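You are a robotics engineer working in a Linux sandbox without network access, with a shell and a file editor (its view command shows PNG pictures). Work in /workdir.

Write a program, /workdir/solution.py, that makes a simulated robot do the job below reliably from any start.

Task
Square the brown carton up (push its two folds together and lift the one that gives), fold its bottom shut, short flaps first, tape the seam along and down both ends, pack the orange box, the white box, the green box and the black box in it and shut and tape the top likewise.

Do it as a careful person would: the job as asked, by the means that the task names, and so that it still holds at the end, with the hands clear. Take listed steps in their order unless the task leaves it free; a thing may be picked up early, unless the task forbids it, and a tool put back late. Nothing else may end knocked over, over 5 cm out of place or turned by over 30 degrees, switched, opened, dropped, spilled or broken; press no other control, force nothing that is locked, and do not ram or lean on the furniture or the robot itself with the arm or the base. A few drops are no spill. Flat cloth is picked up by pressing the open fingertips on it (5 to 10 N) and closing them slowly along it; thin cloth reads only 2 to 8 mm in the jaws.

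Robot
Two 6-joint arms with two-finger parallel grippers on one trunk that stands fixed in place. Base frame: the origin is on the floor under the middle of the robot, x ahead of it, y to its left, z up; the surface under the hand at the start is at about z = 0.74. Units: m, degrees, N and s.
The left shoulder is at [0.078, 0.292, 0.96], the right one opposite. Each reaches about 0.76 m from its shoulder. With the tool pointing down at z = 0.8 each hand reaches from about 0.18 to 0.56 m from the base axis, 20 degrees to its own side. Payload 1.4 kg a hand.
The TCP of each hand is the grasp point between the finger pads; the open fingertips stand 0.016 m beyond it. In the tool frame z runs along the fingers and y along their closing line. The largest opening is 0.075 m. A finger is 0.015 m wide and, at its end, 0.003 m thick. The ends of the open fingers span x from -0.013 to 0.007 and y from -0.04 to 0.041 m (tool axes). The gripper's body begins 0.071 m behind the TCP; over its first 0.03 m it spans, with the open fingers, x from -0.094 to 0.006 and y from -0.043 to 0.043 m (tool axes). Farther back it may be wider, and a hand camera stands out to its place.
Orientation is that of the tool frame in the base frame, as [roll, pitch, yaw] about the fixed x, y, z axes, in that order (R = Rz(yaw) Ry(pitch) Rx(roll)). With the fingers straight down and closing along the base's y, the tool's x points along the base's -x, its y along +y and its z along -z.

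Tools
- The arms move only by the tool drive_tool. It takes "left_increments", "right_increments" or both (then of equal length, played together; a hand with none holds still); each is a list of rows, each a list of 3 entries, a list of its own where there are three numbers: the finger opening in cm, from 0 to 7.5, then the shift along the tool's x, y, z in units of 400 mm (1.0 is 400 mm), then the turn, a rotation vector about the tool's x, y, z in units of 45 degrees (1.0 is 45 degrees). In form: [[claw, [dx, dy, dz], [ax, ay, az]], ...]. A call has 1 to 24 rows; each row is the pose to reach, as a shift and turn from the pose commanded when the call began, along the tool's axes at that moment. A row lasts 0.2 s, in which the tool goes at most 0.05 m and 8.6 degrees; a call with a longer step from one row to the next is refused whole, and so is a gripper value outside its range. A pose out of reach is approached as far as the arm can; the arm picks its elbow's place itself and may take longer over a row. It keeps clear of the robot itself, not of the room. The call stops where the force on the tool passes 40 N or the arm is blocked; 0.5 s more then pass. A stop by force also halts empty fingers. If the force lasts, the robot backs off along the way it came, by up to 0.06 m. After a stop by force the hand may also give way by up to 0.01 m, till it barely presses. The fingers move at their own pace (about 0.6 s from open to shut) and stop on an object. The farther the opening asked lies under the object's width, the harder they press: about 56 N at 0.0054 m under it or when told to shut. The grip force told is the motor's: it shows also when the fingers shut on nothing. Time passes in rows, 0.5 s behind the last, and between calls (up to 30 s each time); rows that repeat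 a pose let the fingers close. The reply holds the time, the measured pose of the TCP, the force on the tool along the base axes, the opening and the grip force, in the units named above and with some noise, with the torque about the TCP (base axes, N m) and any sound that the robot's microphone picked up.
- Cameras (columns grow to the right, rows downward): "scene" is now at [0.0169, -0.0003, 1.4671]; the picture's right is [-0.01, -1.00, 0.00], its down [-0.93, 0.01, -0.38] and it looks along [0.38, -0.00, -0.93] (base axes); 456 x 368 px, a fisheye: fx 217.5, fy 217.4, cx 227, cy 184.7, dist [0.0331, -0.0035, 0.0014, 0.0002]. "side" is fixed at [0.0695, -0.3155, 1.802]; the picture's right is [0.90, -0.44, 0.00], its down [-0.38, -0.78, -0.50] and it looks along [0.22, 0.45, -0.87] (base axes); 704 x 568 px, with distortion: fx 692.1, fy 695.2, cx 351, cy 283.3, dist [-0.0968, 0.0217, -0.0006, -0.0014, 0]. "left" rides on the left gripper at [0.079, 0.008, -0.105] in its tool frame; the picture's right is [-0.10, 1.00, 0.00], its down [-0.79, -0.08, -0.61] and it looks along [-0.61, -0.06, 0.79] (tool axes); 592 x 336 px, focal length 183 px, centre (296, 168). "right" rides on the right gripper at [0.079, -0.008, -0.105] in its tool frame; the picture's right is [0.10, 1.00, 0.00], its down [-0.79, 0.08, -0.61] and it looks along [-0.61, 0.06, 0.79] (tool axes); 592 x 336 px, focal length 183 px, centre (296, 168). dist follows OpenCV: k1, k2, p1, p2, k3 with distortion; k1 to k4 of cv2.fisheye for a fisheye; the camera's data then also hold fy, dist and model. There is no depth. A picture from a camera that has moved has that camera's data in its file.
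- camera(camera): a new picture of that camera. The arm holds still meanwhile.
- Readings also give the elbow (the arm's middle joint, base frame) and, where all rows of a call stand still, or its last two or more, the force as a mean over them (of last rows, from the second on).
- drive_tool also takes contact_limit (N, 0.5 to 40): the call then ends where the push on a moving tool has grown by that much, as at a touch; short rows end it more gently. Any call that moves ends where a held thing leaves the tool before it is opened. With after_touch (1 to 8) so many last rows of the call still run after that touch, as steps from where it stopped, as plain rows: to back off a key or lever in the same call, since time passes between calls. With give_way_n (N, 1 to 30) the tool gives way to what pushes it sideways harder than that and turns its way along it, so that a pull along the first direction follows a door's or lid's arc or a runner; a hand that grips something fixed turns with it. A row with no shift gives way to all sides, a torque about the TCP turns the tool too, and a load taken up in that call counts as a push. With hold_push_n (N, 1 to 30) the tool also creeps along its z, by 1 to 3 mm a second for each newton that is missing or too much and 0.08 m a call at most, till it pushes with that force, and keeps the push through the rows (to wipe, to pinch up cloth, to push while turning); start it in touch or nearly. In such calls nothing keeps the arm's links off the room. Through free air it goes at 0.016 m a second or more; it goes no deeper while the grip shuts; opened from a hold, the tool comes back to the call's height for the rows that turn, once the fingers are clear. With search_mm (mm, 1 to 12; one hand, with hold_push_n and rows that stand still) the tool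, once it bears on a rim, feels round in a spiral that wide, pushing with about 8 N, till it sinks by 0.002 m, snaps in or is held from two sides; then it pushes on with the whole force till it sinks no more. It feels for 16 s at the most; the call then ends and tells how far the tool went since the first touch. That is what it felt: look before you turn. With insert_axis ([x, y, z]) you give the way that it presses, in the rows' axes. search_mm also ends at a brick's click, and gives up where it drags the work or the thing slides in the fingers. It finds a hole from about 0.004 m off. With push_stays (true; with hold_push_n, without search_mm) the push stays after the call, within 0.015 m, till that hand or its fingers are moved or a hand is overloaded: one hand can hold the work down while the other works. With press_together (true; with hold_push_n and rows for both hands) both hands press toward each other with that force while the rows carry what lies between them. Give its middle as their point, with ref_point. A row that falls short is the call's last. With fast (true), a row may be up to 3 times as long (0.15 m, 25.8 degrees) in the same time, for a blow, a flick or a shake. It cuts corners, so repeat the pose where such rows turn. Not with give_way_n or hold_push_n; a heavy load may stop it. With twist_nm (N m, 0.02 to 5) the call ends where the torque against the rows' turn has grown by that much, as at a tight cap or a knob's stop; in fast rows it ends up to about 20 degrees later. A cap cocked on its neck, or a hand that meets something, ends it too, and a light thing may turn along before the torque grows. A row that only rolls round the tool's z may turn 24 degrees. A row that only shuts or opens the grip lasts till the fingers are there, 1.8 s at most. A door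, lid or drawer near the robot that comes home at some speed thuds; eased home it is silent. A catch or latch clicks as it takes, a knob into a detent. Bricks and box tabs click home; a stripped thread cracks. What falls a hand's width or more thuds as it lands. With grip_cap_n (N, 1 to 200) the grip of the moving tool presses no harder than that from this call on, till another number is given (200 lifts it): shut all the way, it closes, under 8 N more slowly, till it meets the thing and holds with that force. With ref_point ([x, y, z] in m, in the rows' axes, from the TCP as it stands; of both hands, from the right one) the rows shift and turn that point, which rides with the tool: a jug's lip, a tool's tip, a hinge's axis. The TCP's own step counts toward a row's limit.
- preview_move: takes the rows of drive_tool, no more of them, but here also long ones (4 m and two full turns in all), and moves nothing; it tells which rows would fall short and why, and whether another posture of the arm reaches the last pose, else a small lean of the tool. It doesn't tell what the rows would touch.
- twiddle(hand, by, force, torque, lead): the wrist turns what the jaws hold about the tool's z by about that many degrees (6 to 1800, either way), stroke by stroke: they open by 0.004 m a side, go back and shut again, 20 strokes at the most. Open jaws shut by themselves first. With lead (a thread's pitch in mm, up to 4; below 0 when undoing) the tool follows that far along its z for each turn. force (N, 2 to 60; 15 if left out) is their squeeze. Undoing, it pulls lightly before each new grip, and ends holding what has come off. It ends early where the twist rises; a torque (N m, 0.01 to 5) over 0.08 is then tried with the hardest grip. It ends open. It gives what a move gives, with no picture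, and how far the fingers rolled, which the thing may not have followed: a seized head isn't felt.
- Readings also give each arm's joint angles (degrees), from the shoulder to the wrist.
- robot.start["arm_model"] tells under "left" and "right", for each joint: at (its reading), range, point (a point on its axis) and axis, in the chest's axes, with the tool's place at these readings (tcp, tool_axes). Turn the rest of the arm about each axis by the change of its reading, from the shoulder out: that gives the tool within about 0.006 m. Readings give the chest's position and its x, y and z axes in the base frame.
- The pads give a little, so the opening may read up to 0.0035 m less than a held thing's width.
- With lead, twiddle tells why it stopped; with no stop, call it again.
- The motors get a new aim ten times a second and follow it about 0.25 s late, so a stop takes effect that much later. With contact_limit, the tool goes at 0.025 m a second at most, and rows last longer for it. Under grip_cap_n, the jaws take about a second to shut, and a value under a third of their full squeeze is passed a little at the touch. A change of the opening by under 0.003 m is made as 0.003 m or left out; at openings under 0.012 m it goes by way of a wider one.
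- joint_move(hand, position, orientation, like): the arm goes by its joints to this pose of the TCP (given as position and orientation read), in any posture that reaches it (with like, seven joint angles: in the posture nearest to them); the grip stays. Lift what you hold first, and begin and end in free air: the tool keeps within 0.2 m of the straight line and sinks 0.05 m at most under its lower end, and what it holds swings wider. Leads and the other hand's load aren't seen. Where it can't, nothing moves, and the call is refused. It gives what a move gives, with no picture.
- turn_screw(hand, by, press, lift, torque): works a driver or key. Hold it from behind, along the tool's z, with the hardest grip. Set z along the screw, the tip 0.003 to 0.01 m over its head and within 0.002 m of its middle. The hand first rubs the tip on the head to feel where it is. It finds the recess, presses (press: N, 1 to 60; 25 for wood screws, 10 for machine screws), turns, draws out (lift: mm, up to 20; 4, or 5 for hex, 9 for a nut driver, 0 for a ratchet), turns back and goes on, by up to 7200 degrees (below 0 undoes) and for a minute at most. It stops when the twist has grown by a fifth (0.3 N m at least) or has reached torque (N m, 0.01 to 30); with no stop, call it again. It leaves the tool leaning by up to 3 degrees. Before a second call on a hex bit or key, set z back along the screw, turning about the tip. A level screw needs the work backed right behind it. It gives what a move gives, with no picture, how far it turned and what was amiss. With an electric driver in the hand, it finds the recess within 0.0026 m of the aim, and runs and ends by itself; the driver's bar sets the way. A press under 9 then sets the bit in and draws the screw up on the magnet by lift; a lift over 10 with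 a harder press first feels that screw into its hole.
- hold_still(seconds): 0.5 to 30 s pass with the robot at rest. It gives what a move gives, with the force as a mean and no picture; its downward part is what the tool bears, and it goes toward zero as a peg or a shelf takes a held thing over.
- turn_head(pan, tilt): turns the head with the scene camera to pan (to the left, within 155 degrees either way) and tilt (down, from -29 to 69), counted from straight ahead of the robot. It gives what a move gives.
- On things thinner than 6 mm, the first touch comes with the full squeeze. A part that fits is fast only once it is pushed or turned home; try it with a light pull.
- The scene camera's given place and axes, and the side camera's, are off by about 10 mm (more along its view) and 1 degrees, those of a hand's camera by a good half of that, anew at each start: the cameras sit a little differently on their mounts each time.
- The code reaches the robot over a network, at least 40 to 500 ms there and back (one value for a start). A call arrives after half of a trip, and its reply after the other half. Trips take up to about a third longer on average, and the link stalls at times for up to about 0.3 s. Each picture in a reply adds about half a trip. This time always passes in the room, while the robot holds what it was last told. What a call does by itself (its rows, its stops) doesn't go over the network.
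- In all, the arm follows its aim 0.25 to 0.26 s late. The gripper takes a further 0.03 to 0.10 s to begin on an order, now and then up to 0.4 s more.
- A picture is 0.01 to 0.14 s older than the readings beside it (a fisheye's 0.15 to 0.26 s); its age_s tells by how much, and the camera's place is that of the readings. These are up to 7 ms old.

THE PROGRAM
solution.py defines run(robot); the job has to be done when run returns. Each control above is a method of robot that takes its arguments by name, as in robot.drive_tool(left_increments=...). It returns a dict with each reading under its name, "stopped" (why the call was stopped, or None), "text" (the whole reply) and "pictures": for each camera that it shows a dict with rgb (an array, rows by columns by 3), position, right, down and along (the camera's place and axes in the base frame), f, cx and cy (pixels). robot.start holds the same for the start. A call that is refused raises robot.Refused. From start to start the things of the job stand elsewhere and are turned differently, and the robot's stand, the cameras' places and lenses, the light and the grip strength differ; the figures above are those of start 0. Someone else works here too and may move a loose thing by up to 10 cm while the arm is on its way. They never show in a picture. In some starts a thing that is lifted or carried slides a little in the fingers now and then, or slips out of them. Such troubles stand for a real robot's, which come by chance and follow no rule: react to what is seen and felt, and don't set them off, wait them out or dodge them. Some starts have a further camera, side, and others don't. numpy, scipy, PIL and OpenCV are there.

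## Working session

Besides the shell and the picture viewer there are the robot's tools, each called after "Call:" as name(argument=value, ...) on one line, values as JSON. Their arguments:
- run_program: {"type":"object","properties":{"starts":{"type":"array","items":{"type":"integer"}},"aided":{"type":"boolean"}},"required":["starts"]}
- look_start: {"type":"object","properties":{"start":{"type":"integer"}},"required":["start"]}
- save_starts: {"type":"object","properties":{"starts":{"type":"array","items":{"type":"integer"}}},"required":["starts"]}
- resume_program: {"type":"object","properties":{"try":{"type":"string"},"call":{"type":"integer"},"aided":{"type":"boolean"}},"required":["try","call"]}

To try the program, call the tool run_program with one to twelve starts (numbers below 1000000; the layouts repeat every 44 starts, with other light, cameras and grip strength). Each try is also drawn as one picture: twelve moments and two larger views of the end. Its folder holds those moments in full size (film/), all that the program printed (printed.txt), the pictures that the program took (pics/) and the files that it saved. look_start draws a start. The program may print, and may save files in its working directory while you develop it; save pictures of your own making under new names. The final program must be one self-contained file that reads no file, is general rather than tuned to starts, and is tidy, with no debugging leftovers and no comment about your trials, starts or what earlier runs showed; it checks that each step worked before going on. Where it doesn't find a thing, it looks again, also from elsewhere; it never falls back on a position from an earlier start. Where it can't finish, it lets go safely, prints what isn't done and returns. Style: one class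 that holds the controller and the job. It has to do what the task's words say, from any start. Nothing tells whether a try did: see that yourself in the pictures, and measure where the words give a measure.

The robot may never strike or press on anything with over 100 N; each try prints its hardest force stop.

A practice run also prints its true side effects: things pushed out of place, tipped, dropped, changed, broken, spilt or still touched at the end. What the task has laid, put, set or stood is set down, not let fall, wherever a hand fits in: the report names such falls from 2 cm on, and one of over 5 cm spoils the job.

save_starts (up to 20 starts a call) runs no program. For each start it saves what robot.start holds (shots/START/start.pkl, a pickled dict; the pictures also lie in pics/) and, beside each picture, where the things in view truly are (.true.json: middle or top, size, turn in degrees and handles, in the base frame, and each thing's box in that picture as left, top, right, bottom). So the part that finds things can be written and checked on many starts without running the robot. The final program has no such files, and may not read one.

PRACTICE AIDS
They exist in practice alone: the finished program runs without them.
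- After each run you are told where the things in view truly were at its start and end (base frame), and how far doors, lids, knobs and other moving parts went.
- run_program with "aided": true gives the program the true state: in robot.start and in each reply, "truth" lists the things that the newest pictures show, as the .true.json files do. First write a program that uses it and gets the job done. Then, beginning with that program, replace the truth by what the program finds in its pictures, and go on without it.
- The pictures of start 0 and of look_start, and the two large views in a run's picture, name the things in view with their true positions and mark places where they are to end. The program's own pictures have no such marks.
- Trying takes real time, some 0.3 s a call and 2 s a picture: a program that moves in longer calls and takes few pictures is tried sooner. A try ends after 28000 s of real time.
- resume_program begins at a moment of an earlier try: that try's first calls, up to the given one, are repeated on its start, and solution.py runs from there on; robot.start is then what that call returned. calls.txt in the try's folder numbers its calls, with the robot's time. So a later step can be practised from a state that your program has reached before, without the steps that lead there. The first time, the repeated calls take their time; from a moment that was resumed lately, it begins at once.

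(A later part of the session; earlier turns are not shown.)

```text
truly, at the end (base frame, m): brown carton middle [0.355, -0.011, 0.787], turned 17.0 degrees; orange box middle [0.32, -0.104, 0.764], turned 109.0 degrees; brown carton inside top [0.375, -0.074, 0.748], turned 17.0 degrees; white box middle [0.387, -0.088, 0.76], turned -74.0 degrees; green box middle [0.312, -0.102, 0.798], turned 109.0 degrees; black box middle [0.375, -0.084, 0.794], turned -73.0 degrees; roll hub middle [0.29, 0.455, 0.756], turned -90.0 degrees; clamp disc middle [0.3, 0.595, 0.747], turned -90.0 degrees; white guide roller middle [0.405, 0.435, 0.762], turned -90.0 degrees; guard film roll middle [0.29, 0.735, 0.755], turned -90.0 degrees; black guide roller middle [0.47, 0.435, 0.762], turned -90.0 degrees; brake washer middle [0.405, 0.755, 0.744], turned -90.0 degrees; red tape gun middle [0.429, 0.288, 0.769], turned 8.0 degrees
truly, parts that move: brown carton back wall turns from 90 (shut) to 0 (open) degrees: 178 at the start, 45 to 178 on the way, 91.7 at the end; brown carton back bottom flap turns from 90 (shut) to 0 (open) degrees: 0 at the start, -29.9 to 90.7 on the way, 90 at the end; brown carton back top flap turns from 90 (shut) to 0 (open) degrees: 0 at the start, -0.4 to 90.4 on the way, 88.7 at the end; brown carton left wall turns from 90 (shut) to 0 (open) degrees: 2 at the start, 2 to 135 on the way, 88.3 at the end; brown carton left bottom flap turns from 90 (shut) to 0 (open) degrees: 0 at the start, 0 to 167.7 on the way, 89.7 at the end; brown carton front bottom flap turns from 90 (shut) to 0 (open) degrees: 0 at the start, -1.5 to 90.8 on the way, 90 at the end; brown carton left top flap turns from 90 (shut) to 0 (open) degrees: 0 at the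 start, 0 to 104.5 on the way, 89.8 at the end; brown carton front top flap turns from 90 (shut) to 0 (open) degrees: 0 at the start, 0 to 91.1 on the way, 90.1 at the end

start 202: the program ran to its end; ended at 1094 s after 658 calls; force stops 0; side effects: none; picture: runs/091_start202/film.png
truly, at the start (base frame, m): brown carton middle [0.373, 0.078, 0.742], turned -90.0 degrees; orange box middle [0.62, -0.148, 0.757], turned 109.0 degrees; brown carton inside top [0.333, 0.078, 0.808], turned -90.0 degrees; white box middle [0.574, 0.067, 0.757], turned -93.0 degrees; green box middle [0.615, 0.157, 0.757], turned -96.0 degrees; black box middle [0.54, 0.18, 0.757], turned -93.0 degrees; brown carton back bottom flap middle [0.295, -0.052, 0.75], turned to 0.0 degrees (shut 90.0, open 0.0); brown carton back wall middle [0.374, -0.052, 0.75], turned to 178.0 degrees (shut 90.0, open 0.0); brown carton back top flap middle [0.453, -0.051, 0.75], turned to 0.0 degrees (shut 90.0, open 0.0); roll hub middle [0.29, 0.505, 0.756], turned -90.0 degrees; brown carton front bottom flap middle [0.294, 0.078, 0.742], turned to 0.0 degrees (shut 90.0, open 0.0); brown carton left bottom flap middle [0.298, 0.108, 0.748], turned to 0.0 degrees (shut 90.0, open 0.0); brown carton left wall middle [0.373, 0.108, 0.748], turned to 2.0 degrees (shut 90.0, open 0.0); white guide roller middle [0.405, 0.485, 0.762], turned -90.0 degrees; brown carton front top flap middle [0.452, 0.079, 0.742], turned to 0.0 degrees (shut 90.0, open 0.0); clamp disc middle [0.3, 0.645, 0.747], turned -90.0 degrees
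truly, at the end (base frame, m): brown carton middle [0.348, 0.012, 0.787], turned 23.0 degrees; orange box middle [0.327, -0.086, 0.764], turned 114.0 degrees; brown carton inside top [0.373, -0.05, 0.748], turned 23.0 degrees; white box middle [0.389, -0.059, 0.762], turned -69.0 degrees; green box middle [0.318, -0.088, 0.798], turned -67.0 degrees; black box middle [0.376, -0.06, 0.795], turned -67.0 degrees; roll hub middle [0.29, 0.505, 0.756], turned -90.0 degrees; clamp disc middle [0.3, 0.645, 0.747], turned -90.0 degrees; white guide roller middle [0.405, 0.485, 0.762], turned -90.0 degrees; guard film roll middle [0.29, 0.785, 0.755], turned -90.0 degrees; black guide roller middle [0.47, 0.485, 0.762], turned -90.0 degrees; red tape gun middle [0.417, 0.329, 0.769], turned 10.0 degrees
truly, parts that move: brown carton back bottom flap turns from 90 (shut) to 0 (open) degrees: 0 at the start, -28.7 to 90.6 on the way, 90 at the end; brown carton back wall turns from 90 (shut) to 0 (open) degrees: 178 at the start, 45 to 178 on the way, 92.7 at the end; brown carton back top flap turns from 90 (shut) to 0 (open) degrees: 0 at the start, 0 to 90.4 on the way, 88.4 at the end; brown carton front bottom flap turns from 90 (shut) to 0 (open) degrees: 0 at the start, 0 to 90.6 on the way, 90 at the end; brown carton left bottom flap turns from 90 (shut) to 0 (open) degrees: 0 at the start, 0 to 165.5 on the way, 89.7 at the end; brown carton left wall turns from 90 (shut) to 0 (open) degrees: 2 at the start, 2 to 135 on the way, 87.3 at the end; brown carton front top flap turns from 90 (shut) to 0 (open) degrees: 0 at the start, 0 to 90.8 on the way, 90.1 at the end; brown carton left top flap turns from 90 (shut) to 0 (open) degrees: 0 at the start, 0 to 103.9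 on the way, 89.8 at the end

start 203: the program ran to its end; ended at 1588 s after 758 calls; force stops 0; side effects: none; picture: runs/091_start203/film.png
truly, at the start (base frame, m): orange box middle [0.68, 0.083, 0.757], turned 77.0 degrees; brown carton inside top [0.371, 0.127, 0.808], turned -86.0 degrees; white box middle [0.538, -0.133, 0.757], turned -160.0 degrees; green box middle [0.612, -0.031, 0.757], turned -80.0 degrees; black box middle [0.622, 0.184, 0.757], turned 84.0 degrees; brown carton left bottom flap middle [0.334, 0.154, 0.748], turned to 0.0 degrees (shut 90.0, open 0.0); brown carton front bottom flap middle [0.332, 0.124, 0.742], turned to 0.0 degrees (shut 90.0, open 0.0); brown carton back bottom flap middle [0.34, -0.006, 0.75], turned to 0.0 degrees (shut 90.0, open 0.0); brown carton left wall middle [0.408, 0.159, 0.748], turned to 2.0 degrees (shut 90.0, open 0.0); brown carton back wall middle [0.419, 0.0, 0.75], turned to 178.0 degrees (shut 90.0, open 0.0); brown carton left top flap middle [0.483, 0.164, 0.748], turned to 0.0 degrees (shut 90.0, open 0.0); brown carton front top flap middle [0.489, 0.134, 0.742], turned to 0.0 degrees (shut 90.0, open 0.0); brown carton back top flap middle [0.497, 0.005, 0.75], turned to 0.0 degrees (shut 90.0, open 0.0); red tape gun middle [0.586, 0.325, 0.769], turned -2.0 degrees; roll hub middle [0.39, 0.505, 0.756], turned -90.0 degrees; white guide roller middle [0.505, 0.485, 0.762], turned -90.0 degrees
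truly, at the end (base frame, m): brown carton middle [0.339, 0.005, 0.787], turned 27.0 degrees; orange box middle [0.321, -0.092, 0.764], turned -62.0 degrees; white box middle [0.382, -0.06, 0.762], turned -63.0 degrees; green box middle [0.314, -0.093, 0.798], turned 119.0 degrees; black box middle [0.372, -0.063, 0.796], turned -63.0 degrees; roll hub middle [0.39, 0.505, 0.756], turned -90.0 degrees; clamp disc middle [0.4, 0.645, 0.747], turned -90.0 degrees; white guide roller middle [0.505, 0.485, 0.762], turned -90.0 degrees; guard film roll middle [0.39, 0.785, 0.755], turned -90.0 degrees
truly, parts that move: brown carton left bottom flap turns from 90 (shut) to 0 (open) degrees: 0 at the start, 0 to 165.8 on the way, 89.7 at the end; brown carton front bottom flap turns from 90 (shut) to 0 (open) degrees: 0 at the start, 0 to 90.6 on the way, 90 at the end; brown carton back bottom flap turns from 90 (shut) to 0 (open) degrees: 0 at the start, -21 to 90.5 on the way, 90 at the end; brown carton left wall turns from 90 (shut) to 0 (open) degrees: 2 at the start, 2 to 135 on the way, 87.2 at the end; brown carton back wall turns from 90 (shut) to 0 (open) degrees: 178 at the start, 45 to 178 on the way, 92.8 at the end; brown carton left top flap turns from 90 (shut) to 0 (open) degrees: 0 at the start, 0 to 104.3 on the way, 89.7 at the end; brown carton front top flap turns from 90 (shut) to 0 (open) degrees: 0 at the start, -0.2 to 90.8 on the way, 90.1 at the end; brown carton back top flap turns from 90 (shut) to 0 (open) degrees: 0 at the start, 0 to 90.4 on the way, 88.6 at the end

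start 206: the program ran to its end; ended at 1081 s after 643 calls; force stops 0; side effects: none; picture: runs/091_start206/film.png
truly, at the start (base frame, m): orange box middle [0.619, -0.042, 0.757], turned -55.0 degrees; brown carton inside top [0.354, 0.123, 0.808], turned -90.0 degrees; white box middle [0.403, -0.163, 0.757], turned 158.0 degrees; green box middle [0.549, 0.124, 0.757], turned -111.0 degrees; black box middle [0.666, 0.231, 0.757], turned 104.0 degrees; brown carton left wall middle [0.394, 0.153, 0.748], turned to 2.0 degrees (shut 90.0, open 0.0); brown carton left bottom flap middle [0.319, 0.153, 0.748], turned to 0.0 degrees (shut 90.0, open 0.0); brown carton left top flap middle [0.469, 0.153, 0.748], turned to 0.0 degrees (shut 90.0, open 0.0); brown carton front bottom flap middle [0.315, 0.123, 0.742], turned to 0.0 degrees (shut 90.0, open 0.0); brown carton front top flap middle [0.473, 0.123, 0.742], turned to 0.0 degrees (shut 90.0, open 0.0); red tape gun middle [0.434, 0.343, 0.769], turned 5.0 degrees; brown carton back bottom flap middle [0.315, -0.007, 0.75], turned to 0.0 degrees (shut 90.0, open 0.0); brown carton back wall middle [0.394, -0.007, 0.75], turned to 178.0 degrees (shut 90.0, open 0.0); brown carton back top flap middle [0.473, -0.007, 0.75], turned to 0.0 degrees (shut 90.0, open 0.0); white guide roller middle [0.455, 0.485, 0.762], turned -90.0 degrees; roll hub middle [0.34, 0.505, 0.756], turned -90.0 degrees
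truly, at the end (base frame, m): brown carton middle [0.352, 0.014, 0.787], turned 22.0 degrees; orange box middle [0.317, -0.079, 0.764], turned 110.0 degrees; white box middle [0.384, -0.056, 0.76], turned -70.0 degrees; green box middle [0.312, -0.082, 0.798], turned 111.0 degrees; black box middle [0.373, -0.058, 0.794], turned -68.0 degrees; roll hub middle [0.34, 0.505, 0.756], turned -90.0 degrees; clamp disc middle [0.35, 0.645, 0.747], turned -90.0 degrees; white guide roller middle [0.455, 0.485, 0.762], turned -90.0 degrees; guard film roll middle [0.34, 0.785, 0.755], turned -90.0 degrees; red tape gun middle [0.442, 0.341, 0.769], turned 5.0 degrees
truly, parts that move: brown carton left wall turns from 90 (shut) to 0 (open) degrees: 2 at the start, 2 to 135 on the way, 91.1 at the end; brown carton left bottom flap turns from 90 (shut) to 0 (open) degrees: 0 at the start, 0 to 166.7 on the way, 89.7 at the end; brown carton left top flap turns from 90 (shut) to 0 (open) degrees: 0 at the start, 0 to 104.6 on the way, 89.9 at the end; brown carton front bottom flap turns from 90 (shut) to 0 (open) degrees: 0 at the start, -1.5 to 90.7 on the way, 90 at the end; brown carton front top flap turns from 90 (shut) to 0 (open) degrees: 0 at the start, -0.3 to 90.7 on the way, 90.2 at the end; brown carton back bottom flap turns from 90 (shut) to 0 (open) degrees: 0 at the start, -30.6 to 90.7 on the way, 90 at the end; brown carton back wall turns from 90 (shut) to 0 (open) degrees: 178 at the start, 45 to 178 on the way, 88.9 at the end; brown carton back top flap turns from 90 (shut) to 0 (open) degrees: 0 at the start, -0.2 to 90.4 on the way, 90.3 at the end

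start 207: the program ran to its end; ended at 1216 s after 648 calls; force stops 0; side effects: none; picture: runs/091_start207/film.png
truly, at the start (base frame, m): brown carton middle [0.388, 0.063, 0.742], turned -62.0 degrees; orange box middle [0.671, -0.114, 0.757], turned -3.0 degrees; brown carton inside top [0.353, 0.045, 0.808], turned -62.0 degrees; white box middle [0.637, -0.019, 0.757], turned -3.0 degrees; green box middle [0.612, 0.092, 0.757], turned 115.0 degrees; black box middle [0.558, 0.23, 0.757], turned 38.0 degrees; brown carton back bottom flap middle [0.38, -0.088, 0.75], turned to 0.0 degrees (shut 90.0, open 0.0); brown carton left top flap middle [0.44, 0.125, 0.748], turned to 0.0 degrees (shut 90.0, open 0.0); brown carton back wall middle [0.449, -0.051, 0.75], turned to 178.0 degrees (shut 90.0, open 0.0); brown carton left wall middle [0.374, 0.09, 0.748], turned to 2.0 degrees (shut 90.0, open 0.0); brown carton front bottom flap middle [0.319, 0.026, 0.742], turned to 0.0 degrees (shut 90.0, open 0.0); brown carton left bottom flap middle [0.308, 0.055, 0.748], turned to 0.0 degrees (shut 90.0, open 0.0); brown carton front top flap middle [0.458, 0.1, 0.742], turned to 0.0 degrees (shut 90.0, open 0.0); brown carton back top flap middle [0.519, -0.014, 0.75], turned to 0.0 degrees (shut 90.0, open 0.0); red tape gun middle [0.515, 0.376, 0.769], turned 7.0 degrees; white guide roller middle [0.455, 0.535, 0.762], turned -90.0 degrees
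truly, at the end (base frame, m): brown carton middle [0.351, 0.013, 0.787], turned 23.0 degrees; orange box middle [0.328, -0.084, 0.764], turned 114.0 degrees; brown carton inside top [0.377, -0.049, 0.748], turned 23.0 degrees; white box middle [0.39, -0.058, 0.76], turned 112.0 degrees; green box middle [0.318, -0.086, 0.798], turned -66.0 degrees; black box middle [0.379, -0.059, 0.794], turned 112.0 degrees; roll hub middle [0.34, 0.555, 0.756], turned -90.0 degrees; clamp disc middle [0.35, 0.695, 0.747], turned -90.0 degrees; white guide roller middle [0.455, 0.535, 0.762], turned -90.0 degrees; black guide roller middle [0.52, 0.535, 0.762], turned -90.0 degrees; guard film roll middle [0.34, 0.835, 0.755], turned -90.0 degrees
truly, parts that move: brown carton back bottom flap turns from 90 (shut) to 0 (open) degrees: 0 at the start, -29.3 to 90.6 on the way, 90 at the end; brown carton left top flap turns from 90 (shut) to 0 (open) degrees: 0 at the start, 0 to 104.4 on the way, 89.8 at the end; brown carton back wall turns from 90 (shut) to 0 (open) degrees: 178 at the start, 45 to 178 on the way, 91.9 at the end; brown carton left wall turns from 90 (shut) to 0 (open) degrees: 2 at the start, 2 to 135 on the way, 88.1 at the end; brown carton front bottom flap turns from 90 (shut) to 0 (open) degrees: 0 at the start, 0 to 90.7 on the way, 90 at the end; brown carton left bottom flap turns from 90 (shut) to 0 (open) degrees: 0 at the start, 0 to 166.2 on the way, 89.7 at the end; brown carton front top flap turns from 90 (shut) to 0 (open) degrees: 0 at the start, -0.2 to 91 on the way, 90.2 at the end; brown carton back top flap turns from 90 (shut) to 0 (open) degrees: 0 at the start, 0 to 90.4 on the way, 90.2 at the end

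start 210: the program ran to its end; ended at 1114 s after 659 calls; force stops 0; side effects: none; picture: runs/091_start210/film.png
truly, at the start (base frame, m): orange box middle [0.608, 0.04, 0.757], turned 90.0 degrees; brown carton inside top [0.411, 0.161, 0.808], turned -88.0 degrees; white box middle [0.688, -0.002, 0.757], turned -67.0 degrees; green box middle [0.637, 0.183, 0.757], turned -108.0 degrees; black box middle [0.641, 0.307, 0.757], turned -159.0 degrees; brown carton left bottom flap middle [0.375, 0.19, 0.748], turned to 0.0 degrees (shut 90.0, open 0.0); brown carton front bottom flap middle [0.372, 0.16, 0.742], turned to 0.0 degrees (shut 90.0, open 0.0); brown carton left wall middle [0.45, 0.192, 0.748], turned to 2.0 degrees (shut 90.0, open 0.0); brown carton back bottom flap middle [0.376, 0.03, 0.75], turned to 0.0 degrees (shut 90.0, open 0.0); brown carton left top flap middle [0.525, 0.194, 0.748], turned to 0.0 degrees (shut 90.0, open 0.0); brown carton front top flap middle [0.53, 0.164, 0.742], turned to 0.0 degrees (shut 90.0, open 0.0); brown carton back wall middle [0.455, 0.032, 0.75], turned to 178.0 degrees (shut 90.0, open 0.0); brown carton right bottom flap middle [0.38, 0.0, 0.744], turned to -0.0 degrees (shut 90.0, open 0.0); brown carton right wall middle [0.455, 0.002, 0.744], turned to 2.0 degrees (shut 90.0, open 0.0); brown carton back top flap middle [0.533, 0.035, 0.75], turned to 0.0 degrees (shut 90.0, open 0.0); red tape gun middle [0.508, 0.435, 0.769], turned 3.0 degrees
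truly, at the end (base frame, m): brown carton middle [0.353, 0.02, 0.787], turned 26.0 degrees; orange box middle [0.332, -0.073, 0.764], turned -65.0 degrees; brown carton inside top [0.383, -0.039, 0.748], turned 26.0 degrees; white box middle [0.41, -0.384, 0.757], turned 1.0 degrees; green box middle [0.413, -0.543, 0.757], turned 1.0 degrees; black box middle [0.411, -0.304, 0.757], turned -178.0 degrees; roll hub middle [0.39, 0.605, 0.756], turned -90.0 degrees; red tape gun middle [0.427, 0.369, 0.769], turned -95.0 degrees; clamp disc middle [0.4, 0.745, 0.747], turned -90.0 degrees; white guide roller middle [0.505, 0.585, 0.762], turned -90.0 degrees
truly, parts that move: brown carton left bottom flap turns from 90 (shut) to 0 (open) degrees: 0 at the start, 0 to 166.4 on the way, 90 at the end; brown carton front bottom flap turns from 90 (shut) to 0 (open) degrees: 0 at the start, 0 to 90.6 on the way, 90.3 at the end; brown carton left wall turns from 90 (shut) to 0 (open) degrees: 2 at the start, 2 to 135 on the way, 87 at the end; brown carton back bottom flap turns from 90 (shut) to 0 (open) degrees: 0 at the start, -23.2 to 90.6 on the way, 90.2 at the end; brown carton left top flap turns from 90 (shut) to 0 (open) degrees: 0 at the start, 0 to 4.5 on the way, 1.3 at the end; brown carton front top flap turns from 90 (shut) to 0 (open) degrees: 0 at the start, 0 to 2.5 on the way, 0.4 at the end; brown carton back wall turns from 90 (shut) to 0 (open) degrees: 178 at the start, 45 to 178 on the way, 93 at the end; brown carton right bottom flap turns from 90 (shut) to 0 (open) degrees: -0 at the start, -0 to 165.8 on the way, 94.3 at the end

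start 211: the program ran to its end; ended at 1140 s after 657 calls; force stops 0; side effects: none; picture: runs/091_start211/film.png
truly, at the start (base frame, m): orange box middle [0.624, -0.027, 0.757], turned 154.0 degrees; brown carton inside top [0.365, 0.235, 0.808], turned -90.0 degrees; white box middle [0.465, -0.039, 0.757], turned -80.0 degrees; green box middle [0.625, 0.193, 0.757], turned 7.0 degrees; black box middle [0.616, 0.275, 0.757], turned -156.0 degrees; brown carton left bottom flap middle [0.33, 0.265, 0.748], turned to 0.0 degrees (shut 90.0, open 0.0); brown carton front bottom flap middle [0.326, 0.235, 0.742], turned to 0.0 degrees (shut 90.0, open 0.0); brown carton left wall middle [0.405, 0.265, 0.748], turned to 2.0 degrees (shut 90.0, open 0.0); brown carton back bottom flap middle [0.326, 0.105, 0.75], turned to 0.0 degrees (shut 90.0, open 0.0); brown carton back wall middle [0.405, 0.105, 0.75], turned to 178.0 degrees (shut 90.0, open 0.0); brown carton left top flap middle [0.48, 0.265, 0.748], turned to 0.0 degrees (shut 90.0, open 0.0); brown carton right bottom flap middle [0.33, 0.075, 0.744], turned to -0.0 degrees (shut 90.0, open 0.0); brown carton front top flap middle [0.484, 0.235, 0.742], turned to 0.0 degrees (shut 90.0, open 0.0); brown carton right wall middle [0.405, 0.075, 0.744], turned to 2.0 degrees (shut 90.0, open 0.0); brown carton back top flap middle [0.484, 0.105, 0.75], turned to 0.0 degrees (shut 90.0, open 0.0); brown carton right top flap middle [0.48, 0.075, 0.744], turned to -0.0 degrees (shut 90.0, open 0.0)
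truly, at the end (base frame, m): brown carton middle [0.364, 0.022, 0.787], turned 20.0 degrees; orange box middle [0.326, -0.068, 0.764], turned -72.0 degrees; brown carton inside top [0.387, -0.041, 0.748], turned 20.0 degrees; white box middle [0.397, -0.046, 0.76], turned 109.0 degrees; green box middle [0.328, -0.076, 0.798], turned 111.0 degrees; black box middle [0.384, -0.049, 0.794], turned -70.0 degrees; roll hub middle [0.34, 0.605, 0.756], turned -90.0 degrees; white guide roller middle [0.455, 0.585, 0.762], turned -90.0 degrees; clamp disc middle [0.35, 0.745, 0.747], turned -90.0 degrees; red tape gun middle [0.458, 0.431, 0.769], turned 13.0 degrees; black guide roller middle [0.52, 0.585, 0.762], turned -90.0 degrees
truly, parts that move: brown carton left bottom flap turns from 90 (shut) to 0 (open) degrees: 0 at the start, 0 to 166.8 on the way, 89.6 at the end; brown carton front bottom flap turns from 90 (shut) to 0 (open) degrees: 0 at the start, 0 to 90.7 on the way, 90 at the end; brown carton left wall turns from 90 (shut) to 0 (open) degrees: 2 at the start, 2 to 135 on the way, 88 at the end; brown carton back bottom flap turns from 90 (shut) to 0 (open) degrees: 0 at the start, -29.8 to 90.6 on the way, 90 at the end; brown carton back wall turns from 90 (shut) to 0 (open) degrees: 178 at the start, 45 to 178 on the way, 92 at the end; brown carton left top flap turns from 90 (shut) to 0 (open) degrees: 0 at the start, 0 to 104.2 on the way, 89.8 at the end; brown carton right bottom flap turns from 90 (shut) to 0 (open) degrees: -0 at the start, -0 to 164.1 on the way, 92.9 at the end; brown carton front top flap turns from 90 (shut) to 0 (open) degrees: 0 at the start, 0 to 91 on the way, 90.1 at the end

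start 216: the program ran to its end; ended at 1175 s after 661 calls; force stops 0; side effects: none; picture: runs/091_start216/film.png
truly, at the start (base frame, m): orange box middle [0.503, -0.096, 0.757], turned -58.0 degrees; brown carton inside top [0.291, 0.161, 0.808], turned -93.0 degrees; white box middle [0.553, 0.042, 0.757], turned -156.0 degrees; green box middle [0.656, -0.037, 0.757], turned 102.0 degrees; black box middle [0.524, 0.204, 0.757], turned 73.0 degrees; brown carton left wall middle [0.332, 0.189, 0.748], turned to 2.0 degrees (shut 90.0, open 0.0); brown carton left bottom flap middle [0.257, 0.193, 0.748], turned to 0.0 degrees (shut 90.0, open 0.0); brown carton left top flap middle [0.407, 0.186, 0.748], turned to 0.0 degrees (shut 90.0, open 0.0); brown carton front bottom flap middle [0.251, 0.163, 0.742], turned to 0.0 degrees (shut 90.0, open 0.0); brown carton front top flap middle [0.409, 0.155, 0.742], turned to 0.0 degrees (shut 90.0, open 0.0); red tape gun middle [0.423, 0.397, 0.769], turned 9.0 degrees; brown carton back wall middle [0.324, 0.03, 0.75], turned to 178.0 degrees (shut 90.0, open 0.0); brown carton back bottom flap middle [0.245, 0.033, 0.75], turned to 0.0 degrees (shut 90.0, open 0.0); brown carton back top flap middle [0.403, 0.026, 0.75], turned to 0.0 degrees (shut 90.0, open 0.0); blue case middle [0.55, -0.272, 0.761], turned -90.0 degrees; brown carton right wall middle [0.322, -0.001, 0.744], turned to 2.0 degrees (shut 90.0, open 0.0)
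truly, at the end (base frame, m): brown carton middle [0.354, 0.016, 0.787], turned 22.0 degrees; orange box middle [0.325, -0.081, 0.764], turned 115.0 degrees; brown carton inside top [0.379, -0.045, 0.748], turned 22.0 degrees; white box middle [0.387, -0.053, 0.76], turned -68.0 degrees; green box middle [0.317, -0.083, 0.798], turned -68.0 degrees; black box middle [0.378, -0.058, 0.794], turned 112.0 degrees; roll hub middle [0.29, 0.555, 0.756], turned -90.0 degrees; white guide roller middle [0.405, 0.535, 0.762], turned -90.0 degrees; clamp disc middle [0.3, 0.695, 0.747], turned -90.0 degrees; red tape gun middle [0.422, 0.394, 0.769], turned 9.0 degrees; black guide roller middle [0.47, 0.535, 0.762], turned -90.0 degrees; guard film roll middle [0.29, 0.835, 0.755], turned -90.0 degrees
truly, parts that move: brown carton left wall turns from 90 (shut) to 0 (open) degrees: 2 at the start, 2 to 135.1 on the way, 90.8 at the end; brown carton left bottom flap turns from 90 (shut) to 0 (open) degrees: 0 at the start, 0 to 166.4 on the way, 89.7 at the end; brown carton left top flap turns from 90 (shut) to 0 (open) degrees: 0 at the start, 0 to 104.6 on the way, 89.9 at the end; brown carton front bottom flap turns from 90 (shut) to 0 (open) degrees: 0 at the start, 0 to 90.9 on the way, 90 at the end; brown carton front top flap turns from 90 (shut) to 0 (open) degrees: 0 at the start, 0 to 90.8 on the way, 90.2 at the end; brown carton back wall turns from 90 (shut) to 0 (open) degrees: 178 at the start, 45 to 178 on the way, 89.2 at the end; brown carton back bottom flap turns from 90 (shut) to 0 (open) degrees: 0 at the start, -28.7 to 90.8 on the way, 90 at the end; brown carton back top flap turns from 90 (shut) to 0 (open) degrees: 0 at the start, -0.7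 to 90.4 on the way, 90.3 at the end

start 217: the program ran to its end; ended at 1199 s after 656 calls; force stops 0; side effects: none; picture: runs/091_start217/film.png
truly, at the start (base frame, m): orange box middle [0.483, -0.111, 0.757], turned 46.0 degrees; brown carton inside top [0.365, 0.185, 0.808], turned -90.0 degrees; white box middle [0.656, -0.072, 0.757], turned -108.0 degrees; green box middle [0.631, 0.103, 0.757], turned -175.0 degrees; black box middle [0.59, 0.23, 0.757], turned -93.0 degrees; brown carton left bottom flap middle [0.33, 0.215, 0.748], turned to 0.0 degrees (shut 90.0, open 0.0); brown carton left wall middle [0.405, 0.215, 0.748], turned to 2.0 degrees (shut 90.0, open 0.0); brown carton front bottom flap middle [0.326, 0.185, 0.742], turned to 0.0 degrees (shut 90.0, open 0.0); brown carton left top flap middle [0.48, 0.215, 0.748], turned to 0.0 degrees (shut 90.0, open 0.0); brown carton front top flap middle [0.484, 0.185, 0.742], turned to 0.0 degrees (shut 90.0, open 0.0); brown carton back bottom flap middle [0.326, 0.055, 0.75], turned to 0.0 degrees (shut 90.0, open 0.0); red tape gun middle [0.459, 0.379, 0.769], turned 10.0 degrees; brown carton back wall middle [0.405, 0.055, 0.75], turned to 178.0 degrees (shut 90.0, open 0.0); brown carton right bottom flap middle [0.33, 0.025, 0.744], turned to -0.0 degrees (shut 90.0, open 0.0); brown carton right wall middle [0.405, 0.025, 0.744], turned to 2.0 degrees (shut 90.0, open 0.0); brown carton back top flap middle [0.484, 0.055, 0.75], turned to 0.0 degrees (shut 90.0, open 0.0)
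truly, at the end (base frame, m): brown carton middle [0.354, 0.014, 0.787], turned 23.0 degrees; orange box middle [0.324, -0.079, 0.764], turned 111.0 degrees; brown carton inside top [0.38, -0.047, 0.748], turned 23.0 degrees; white box middle [0.39, -0.05, 0.76], turned -66.0 degrees; green box middle [0.323, -0.088, 0.798], turned -66.0 degrees; black box middle [0.38, -0.055, 0.794], turned -66.0 degrees; roll hub middle [0.34, 0.555, 0.756], turned -90.0 degrees; clamp disc middle [0.35, 0.695, 0.747], turned -90.0 degrees; white guide roller middle [0.455, 0.535, 0.762], turned -90.0 degrees; guard film roll middle [0.34, 0.835, 0.755], turned -90.0 degrees; red tape gun middle [0.462, 0.38, 0.769], turned 11.0 degrees; black guide roller middle [0.52, 0.535, 0.762], turned -90.0 degrees
truly, parts that move: brown carton left bottom flap turns from 90 (shut) to 0 (open) degrees: 0 at the start, 0 to 167.4 on the way, 89.6 at the end; brown carton left wall turns from 90 (shut) to 0 (open) degrees: 2 at the start, 2 to 135 on the way, 88.4 at the end; brown carton front bottom flap turns from 90 (shut) to 0 (open) degrees: 0 at the start, -1.5 to 90.8 on the way, 90 at the end; brown carton left top flap turns from 90 (shut) to 0 (open) degrees: 0 at the start, 0 to 104.3 on the way, 89.8 at the end; brown carton front top flap turns from 90 (shut) to 0 (open) degrees: 0 at the start, 0 to 91.1 on the way, 90.1 at the end; brown carton back bottom flap turns from 90 (shut) to 0 (open) degrees: 0 at the start, -20.3 to 90.7 on the way, 90 at the end; brown carton back wall turns from 90 (shut) to 0 (open) degrees: 178 at the start, 45 to 178 on the way, 91.6 at the end; brown carton right bottom flap turns from 90 (shut) to 0 (open) degrees: -0 at the start, -0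 to 164.5 on the way, 92.7 at the end
```

```bash
cd /workdir; for s in 233 235 241 243 202 203 206 207 210 211 216 217; do echo "== $s"; grep -a -i "fail\|stopped\|out of reach\|Traceback" runs/091_start$s/log.txt | grep -av "changed by as much" | cut -c1-220 | head -12; done; tail -40 runs/091_start233/log.txt | cut -c1-200
```

```text
== 233
#86 STOPPED stopped in row 8 (right hand): the held thing left the tool; the commanded pose is now the measured one
#153 right hand out of reach,  row 5 (row 5: the arm would meet the robot's body; short by 0.005 m and 0.0 degrees)
#153 FAILED squared | right hand out of reach, approached as far as the arm can | play<play<move<flank<shift_flat<square_up
#174 right hand out of reach,  row 5 (row 5: the arm would meet the robot's body; short by 0.005 m and 0.0 degrees)
#174 FAILED squared | right hand out of reach, approached as far as the arm can | play<play<move<flank<shift_flat<square_up
#195 right hand out of reach,  row 5 (row 5: the arm would meet the robot's body; short by 0.004 m and 0.0 degrees)
#195 FAILED squared | right hand out of reach, approached as far as the arm can | play<play<move<flank<shift_flat<square_up
#216 right hand out of reach,  row 5 (row 5: the arm would meet the robot's body; short by 0.003 m and 0.0 degrees)
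#216 FAILED squared | right hand out of reach, approached as far as the arm can | play<play<move<flank<shift_flat<square_up
#237 right hand out of reach,  row 5 (row 5: the arm would meet the robot's body; short by 0.004 m and 0.0 degrees)
#237 FAILED squared | right hand out of reach, approached as far as the arm can | play<play<move<flank<shift_flat<square_up
#258 right hand out of reach,  row 5 (row 5: the arm would meet the robot's body; short by 0.004 m and 0.0 degrees)
== 235
== 241
#67 STOPPED stopped in row 1 (right hand): the held thing left the tool; the commanded pose is now the measured one
== 243
#46 FAILED calibrated | the flat carton was moved | calibrate
== 202
#123 STOPPED stopped in row 1 (right hand): the held thing left the tool; the commanded pose is now the measured one
== 203
#46 FAILED calibrated | the flat carton was moved | calibrate
#106 FAILED calibrated | the flat carton was moved | calibrate
== 206
== 207
== 210
#217 FAILED lined | the boxes could not be lined up | line_boxes_up
#317 FAILED stood | the carton is not where it was | confirm_carton<stand_up
#336 FAILED stood | the carton is not where it was | confirm_carton<stand_up
#555 FAILED white | the white box was missed | load_box<pack_box
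#573 FAILED white | the white box was missed | load_box<pack_box
#591 FAILED white | the white box was missed | load_box<pack_box
#609 FAILED white | the white box was missed | load_box<pack_box
#627 FAILED white | the white box was missed | load_box<pack_box
#645 FAILED white | the white box was missed | load_box<pack_box
Stopped, as the white box was missed. Not done: white, green, black, top, tape2, home.
== 211
== 216
== 217
== MARK stock call 39 t=63
   pick white right [0.    0.    0.    0.014] 0.0461 True
   pick green right [0.    0.    0.    0.014] 0.0461 True
   pick orange right [32.     0.    -0.006  0.014] 0.0461 True
#86 STOPPED stopped in row 8 (right hand): the held thing left the tool; the commanded pose is now the measured one
   pick orange right [0.    0.    0.    0.014] 0.0461 True
   pick black left [ 8.     0.    -0.002  0.014] 0.0461 True
   pick black right [0.    0.    0.    0.014] 0.0462 True
== MARK lined call 146 t=234
   carton [  0.288   0.054 -32.01   -0.07 ] 0.96 
   confirm [-0. -0. -0.] [66 63]
#153 right hand out of reach,  row 5 (row 5: the arm would meet the robot's body; short by 0.005 m and 0.0 degrees)
#153 FAILED squared | right hand out of reach, approached as far as the arm can | play<play<move<flank<shift_flat<square_up
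#153  l[0.455 0.158 0.741] F[-1.  0.  0.] r[ 0.265 -0.143  0.741] F[-1. -0.  2.]  [0.322, 0.106, 0.742] -122.0 0
   carton [  0.288   0.054 -31.983  -0.068] 0.96 
   confirm [-0. -0. -0.] [69 67]
#174 right hand out of reach,  row 5 (row 5: the arm would meet the robot's body; short by 0.005 m and 0.0 degrees)
#174 FAILED squared | right hand out of reach, approached as far as the arm can | play<play<move<flank<shift_flat<square_up
#174  l[0.454 0.159 0.74 ] F[-0.  0.  2.] r[ 0.264 -0.143  0.742] F[-0. -1.  1.]  [0.322, 0.106, 0.742] -122.0 0
   carton [  0.288   0.054 -31.962  -0.071] 0.96 
   confirm [-0. -0. -0.] [69 67]
#195 right hand out of reach,  row 5 (row 5: the arm would meet the robot's body; short by 0.004 m and 0.0 degrees)
#195 FAILED squared | right hand out of reach, approached as far as the arm can | play<play<move<flank<shift_flat<square_up
#195  l[0.454 0.161 0.74 ] F[-0.  0.  1.] r[ 0.264 -0.143  0.741] F[-0.  0.  1.]  [0.322, 0.106, 0.742] -122.0 0
   carton [  0.288   0.054 -31.977  -0.065] 0.96 
   confirm [-0. -0. -0.] [68 66]
#216 right hand out of reach,  row 5 (row 5: the arm would meet the robot's body; short by 0.003 m and 0.0 degrees)
#216 FAILED squared | right hand out of reach, approached as far as the arm can | play<play<move<flank<shift_flat<square_up
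#216  l[0.454 0.16  0.739] F[-2.  2.  2.] r[ 0.265 -0.143  0.742] F[-1. -0.  1.]  [0.322, 0.106, 0.742] -122.0 0
   carton [  0.288   0.054 -31.962  -0.07 ] 0.98 
   confirm [-0. -0. -0.] [69 67]
#237 right hand out of reach,  row 5 (row 5: the arm would meet the robot's body; short by 0.004 m and 0.0 degrees)
#237 FAILED squared | right hand out of reach, approached as far as the arm can | play<play<move<flank<shift_flat<square_up
#237  l[0.454 0.161 0.739] F[0. 1. 5.] r[ 0.265 -0.145  0.741] F[-2. -1.  1.]  [0.322, 0.106, 0.742] -122.0 0
   carton [  0.288   0.054 -31.99   -0.069] 0.96 
   confirm [ 0. -0.  0.] [69 67]
#258 right hand out of reach,  row 5 (row 5: the arm would meet the robot's body; short by 0.004 m and 0.0 degrees)
#258 FAILED squared | right hand out of reach, approached as far as the arm can | play<play<move<flank<shift_flat<square_up
#258  l[0.453 0.16  0.74 ] F[ 1. -0.  3.] r[ 0.265 -0.142  0.741] F[-0.  0.  2.]  [0.322, 0.106, 0.742] -122.0 0
Stopped, as right hand out of reach, approached as far as the arm can. Not done: squared, stood, bottom, tape1, over, orange, white, green, black, top, tape2, home.
```

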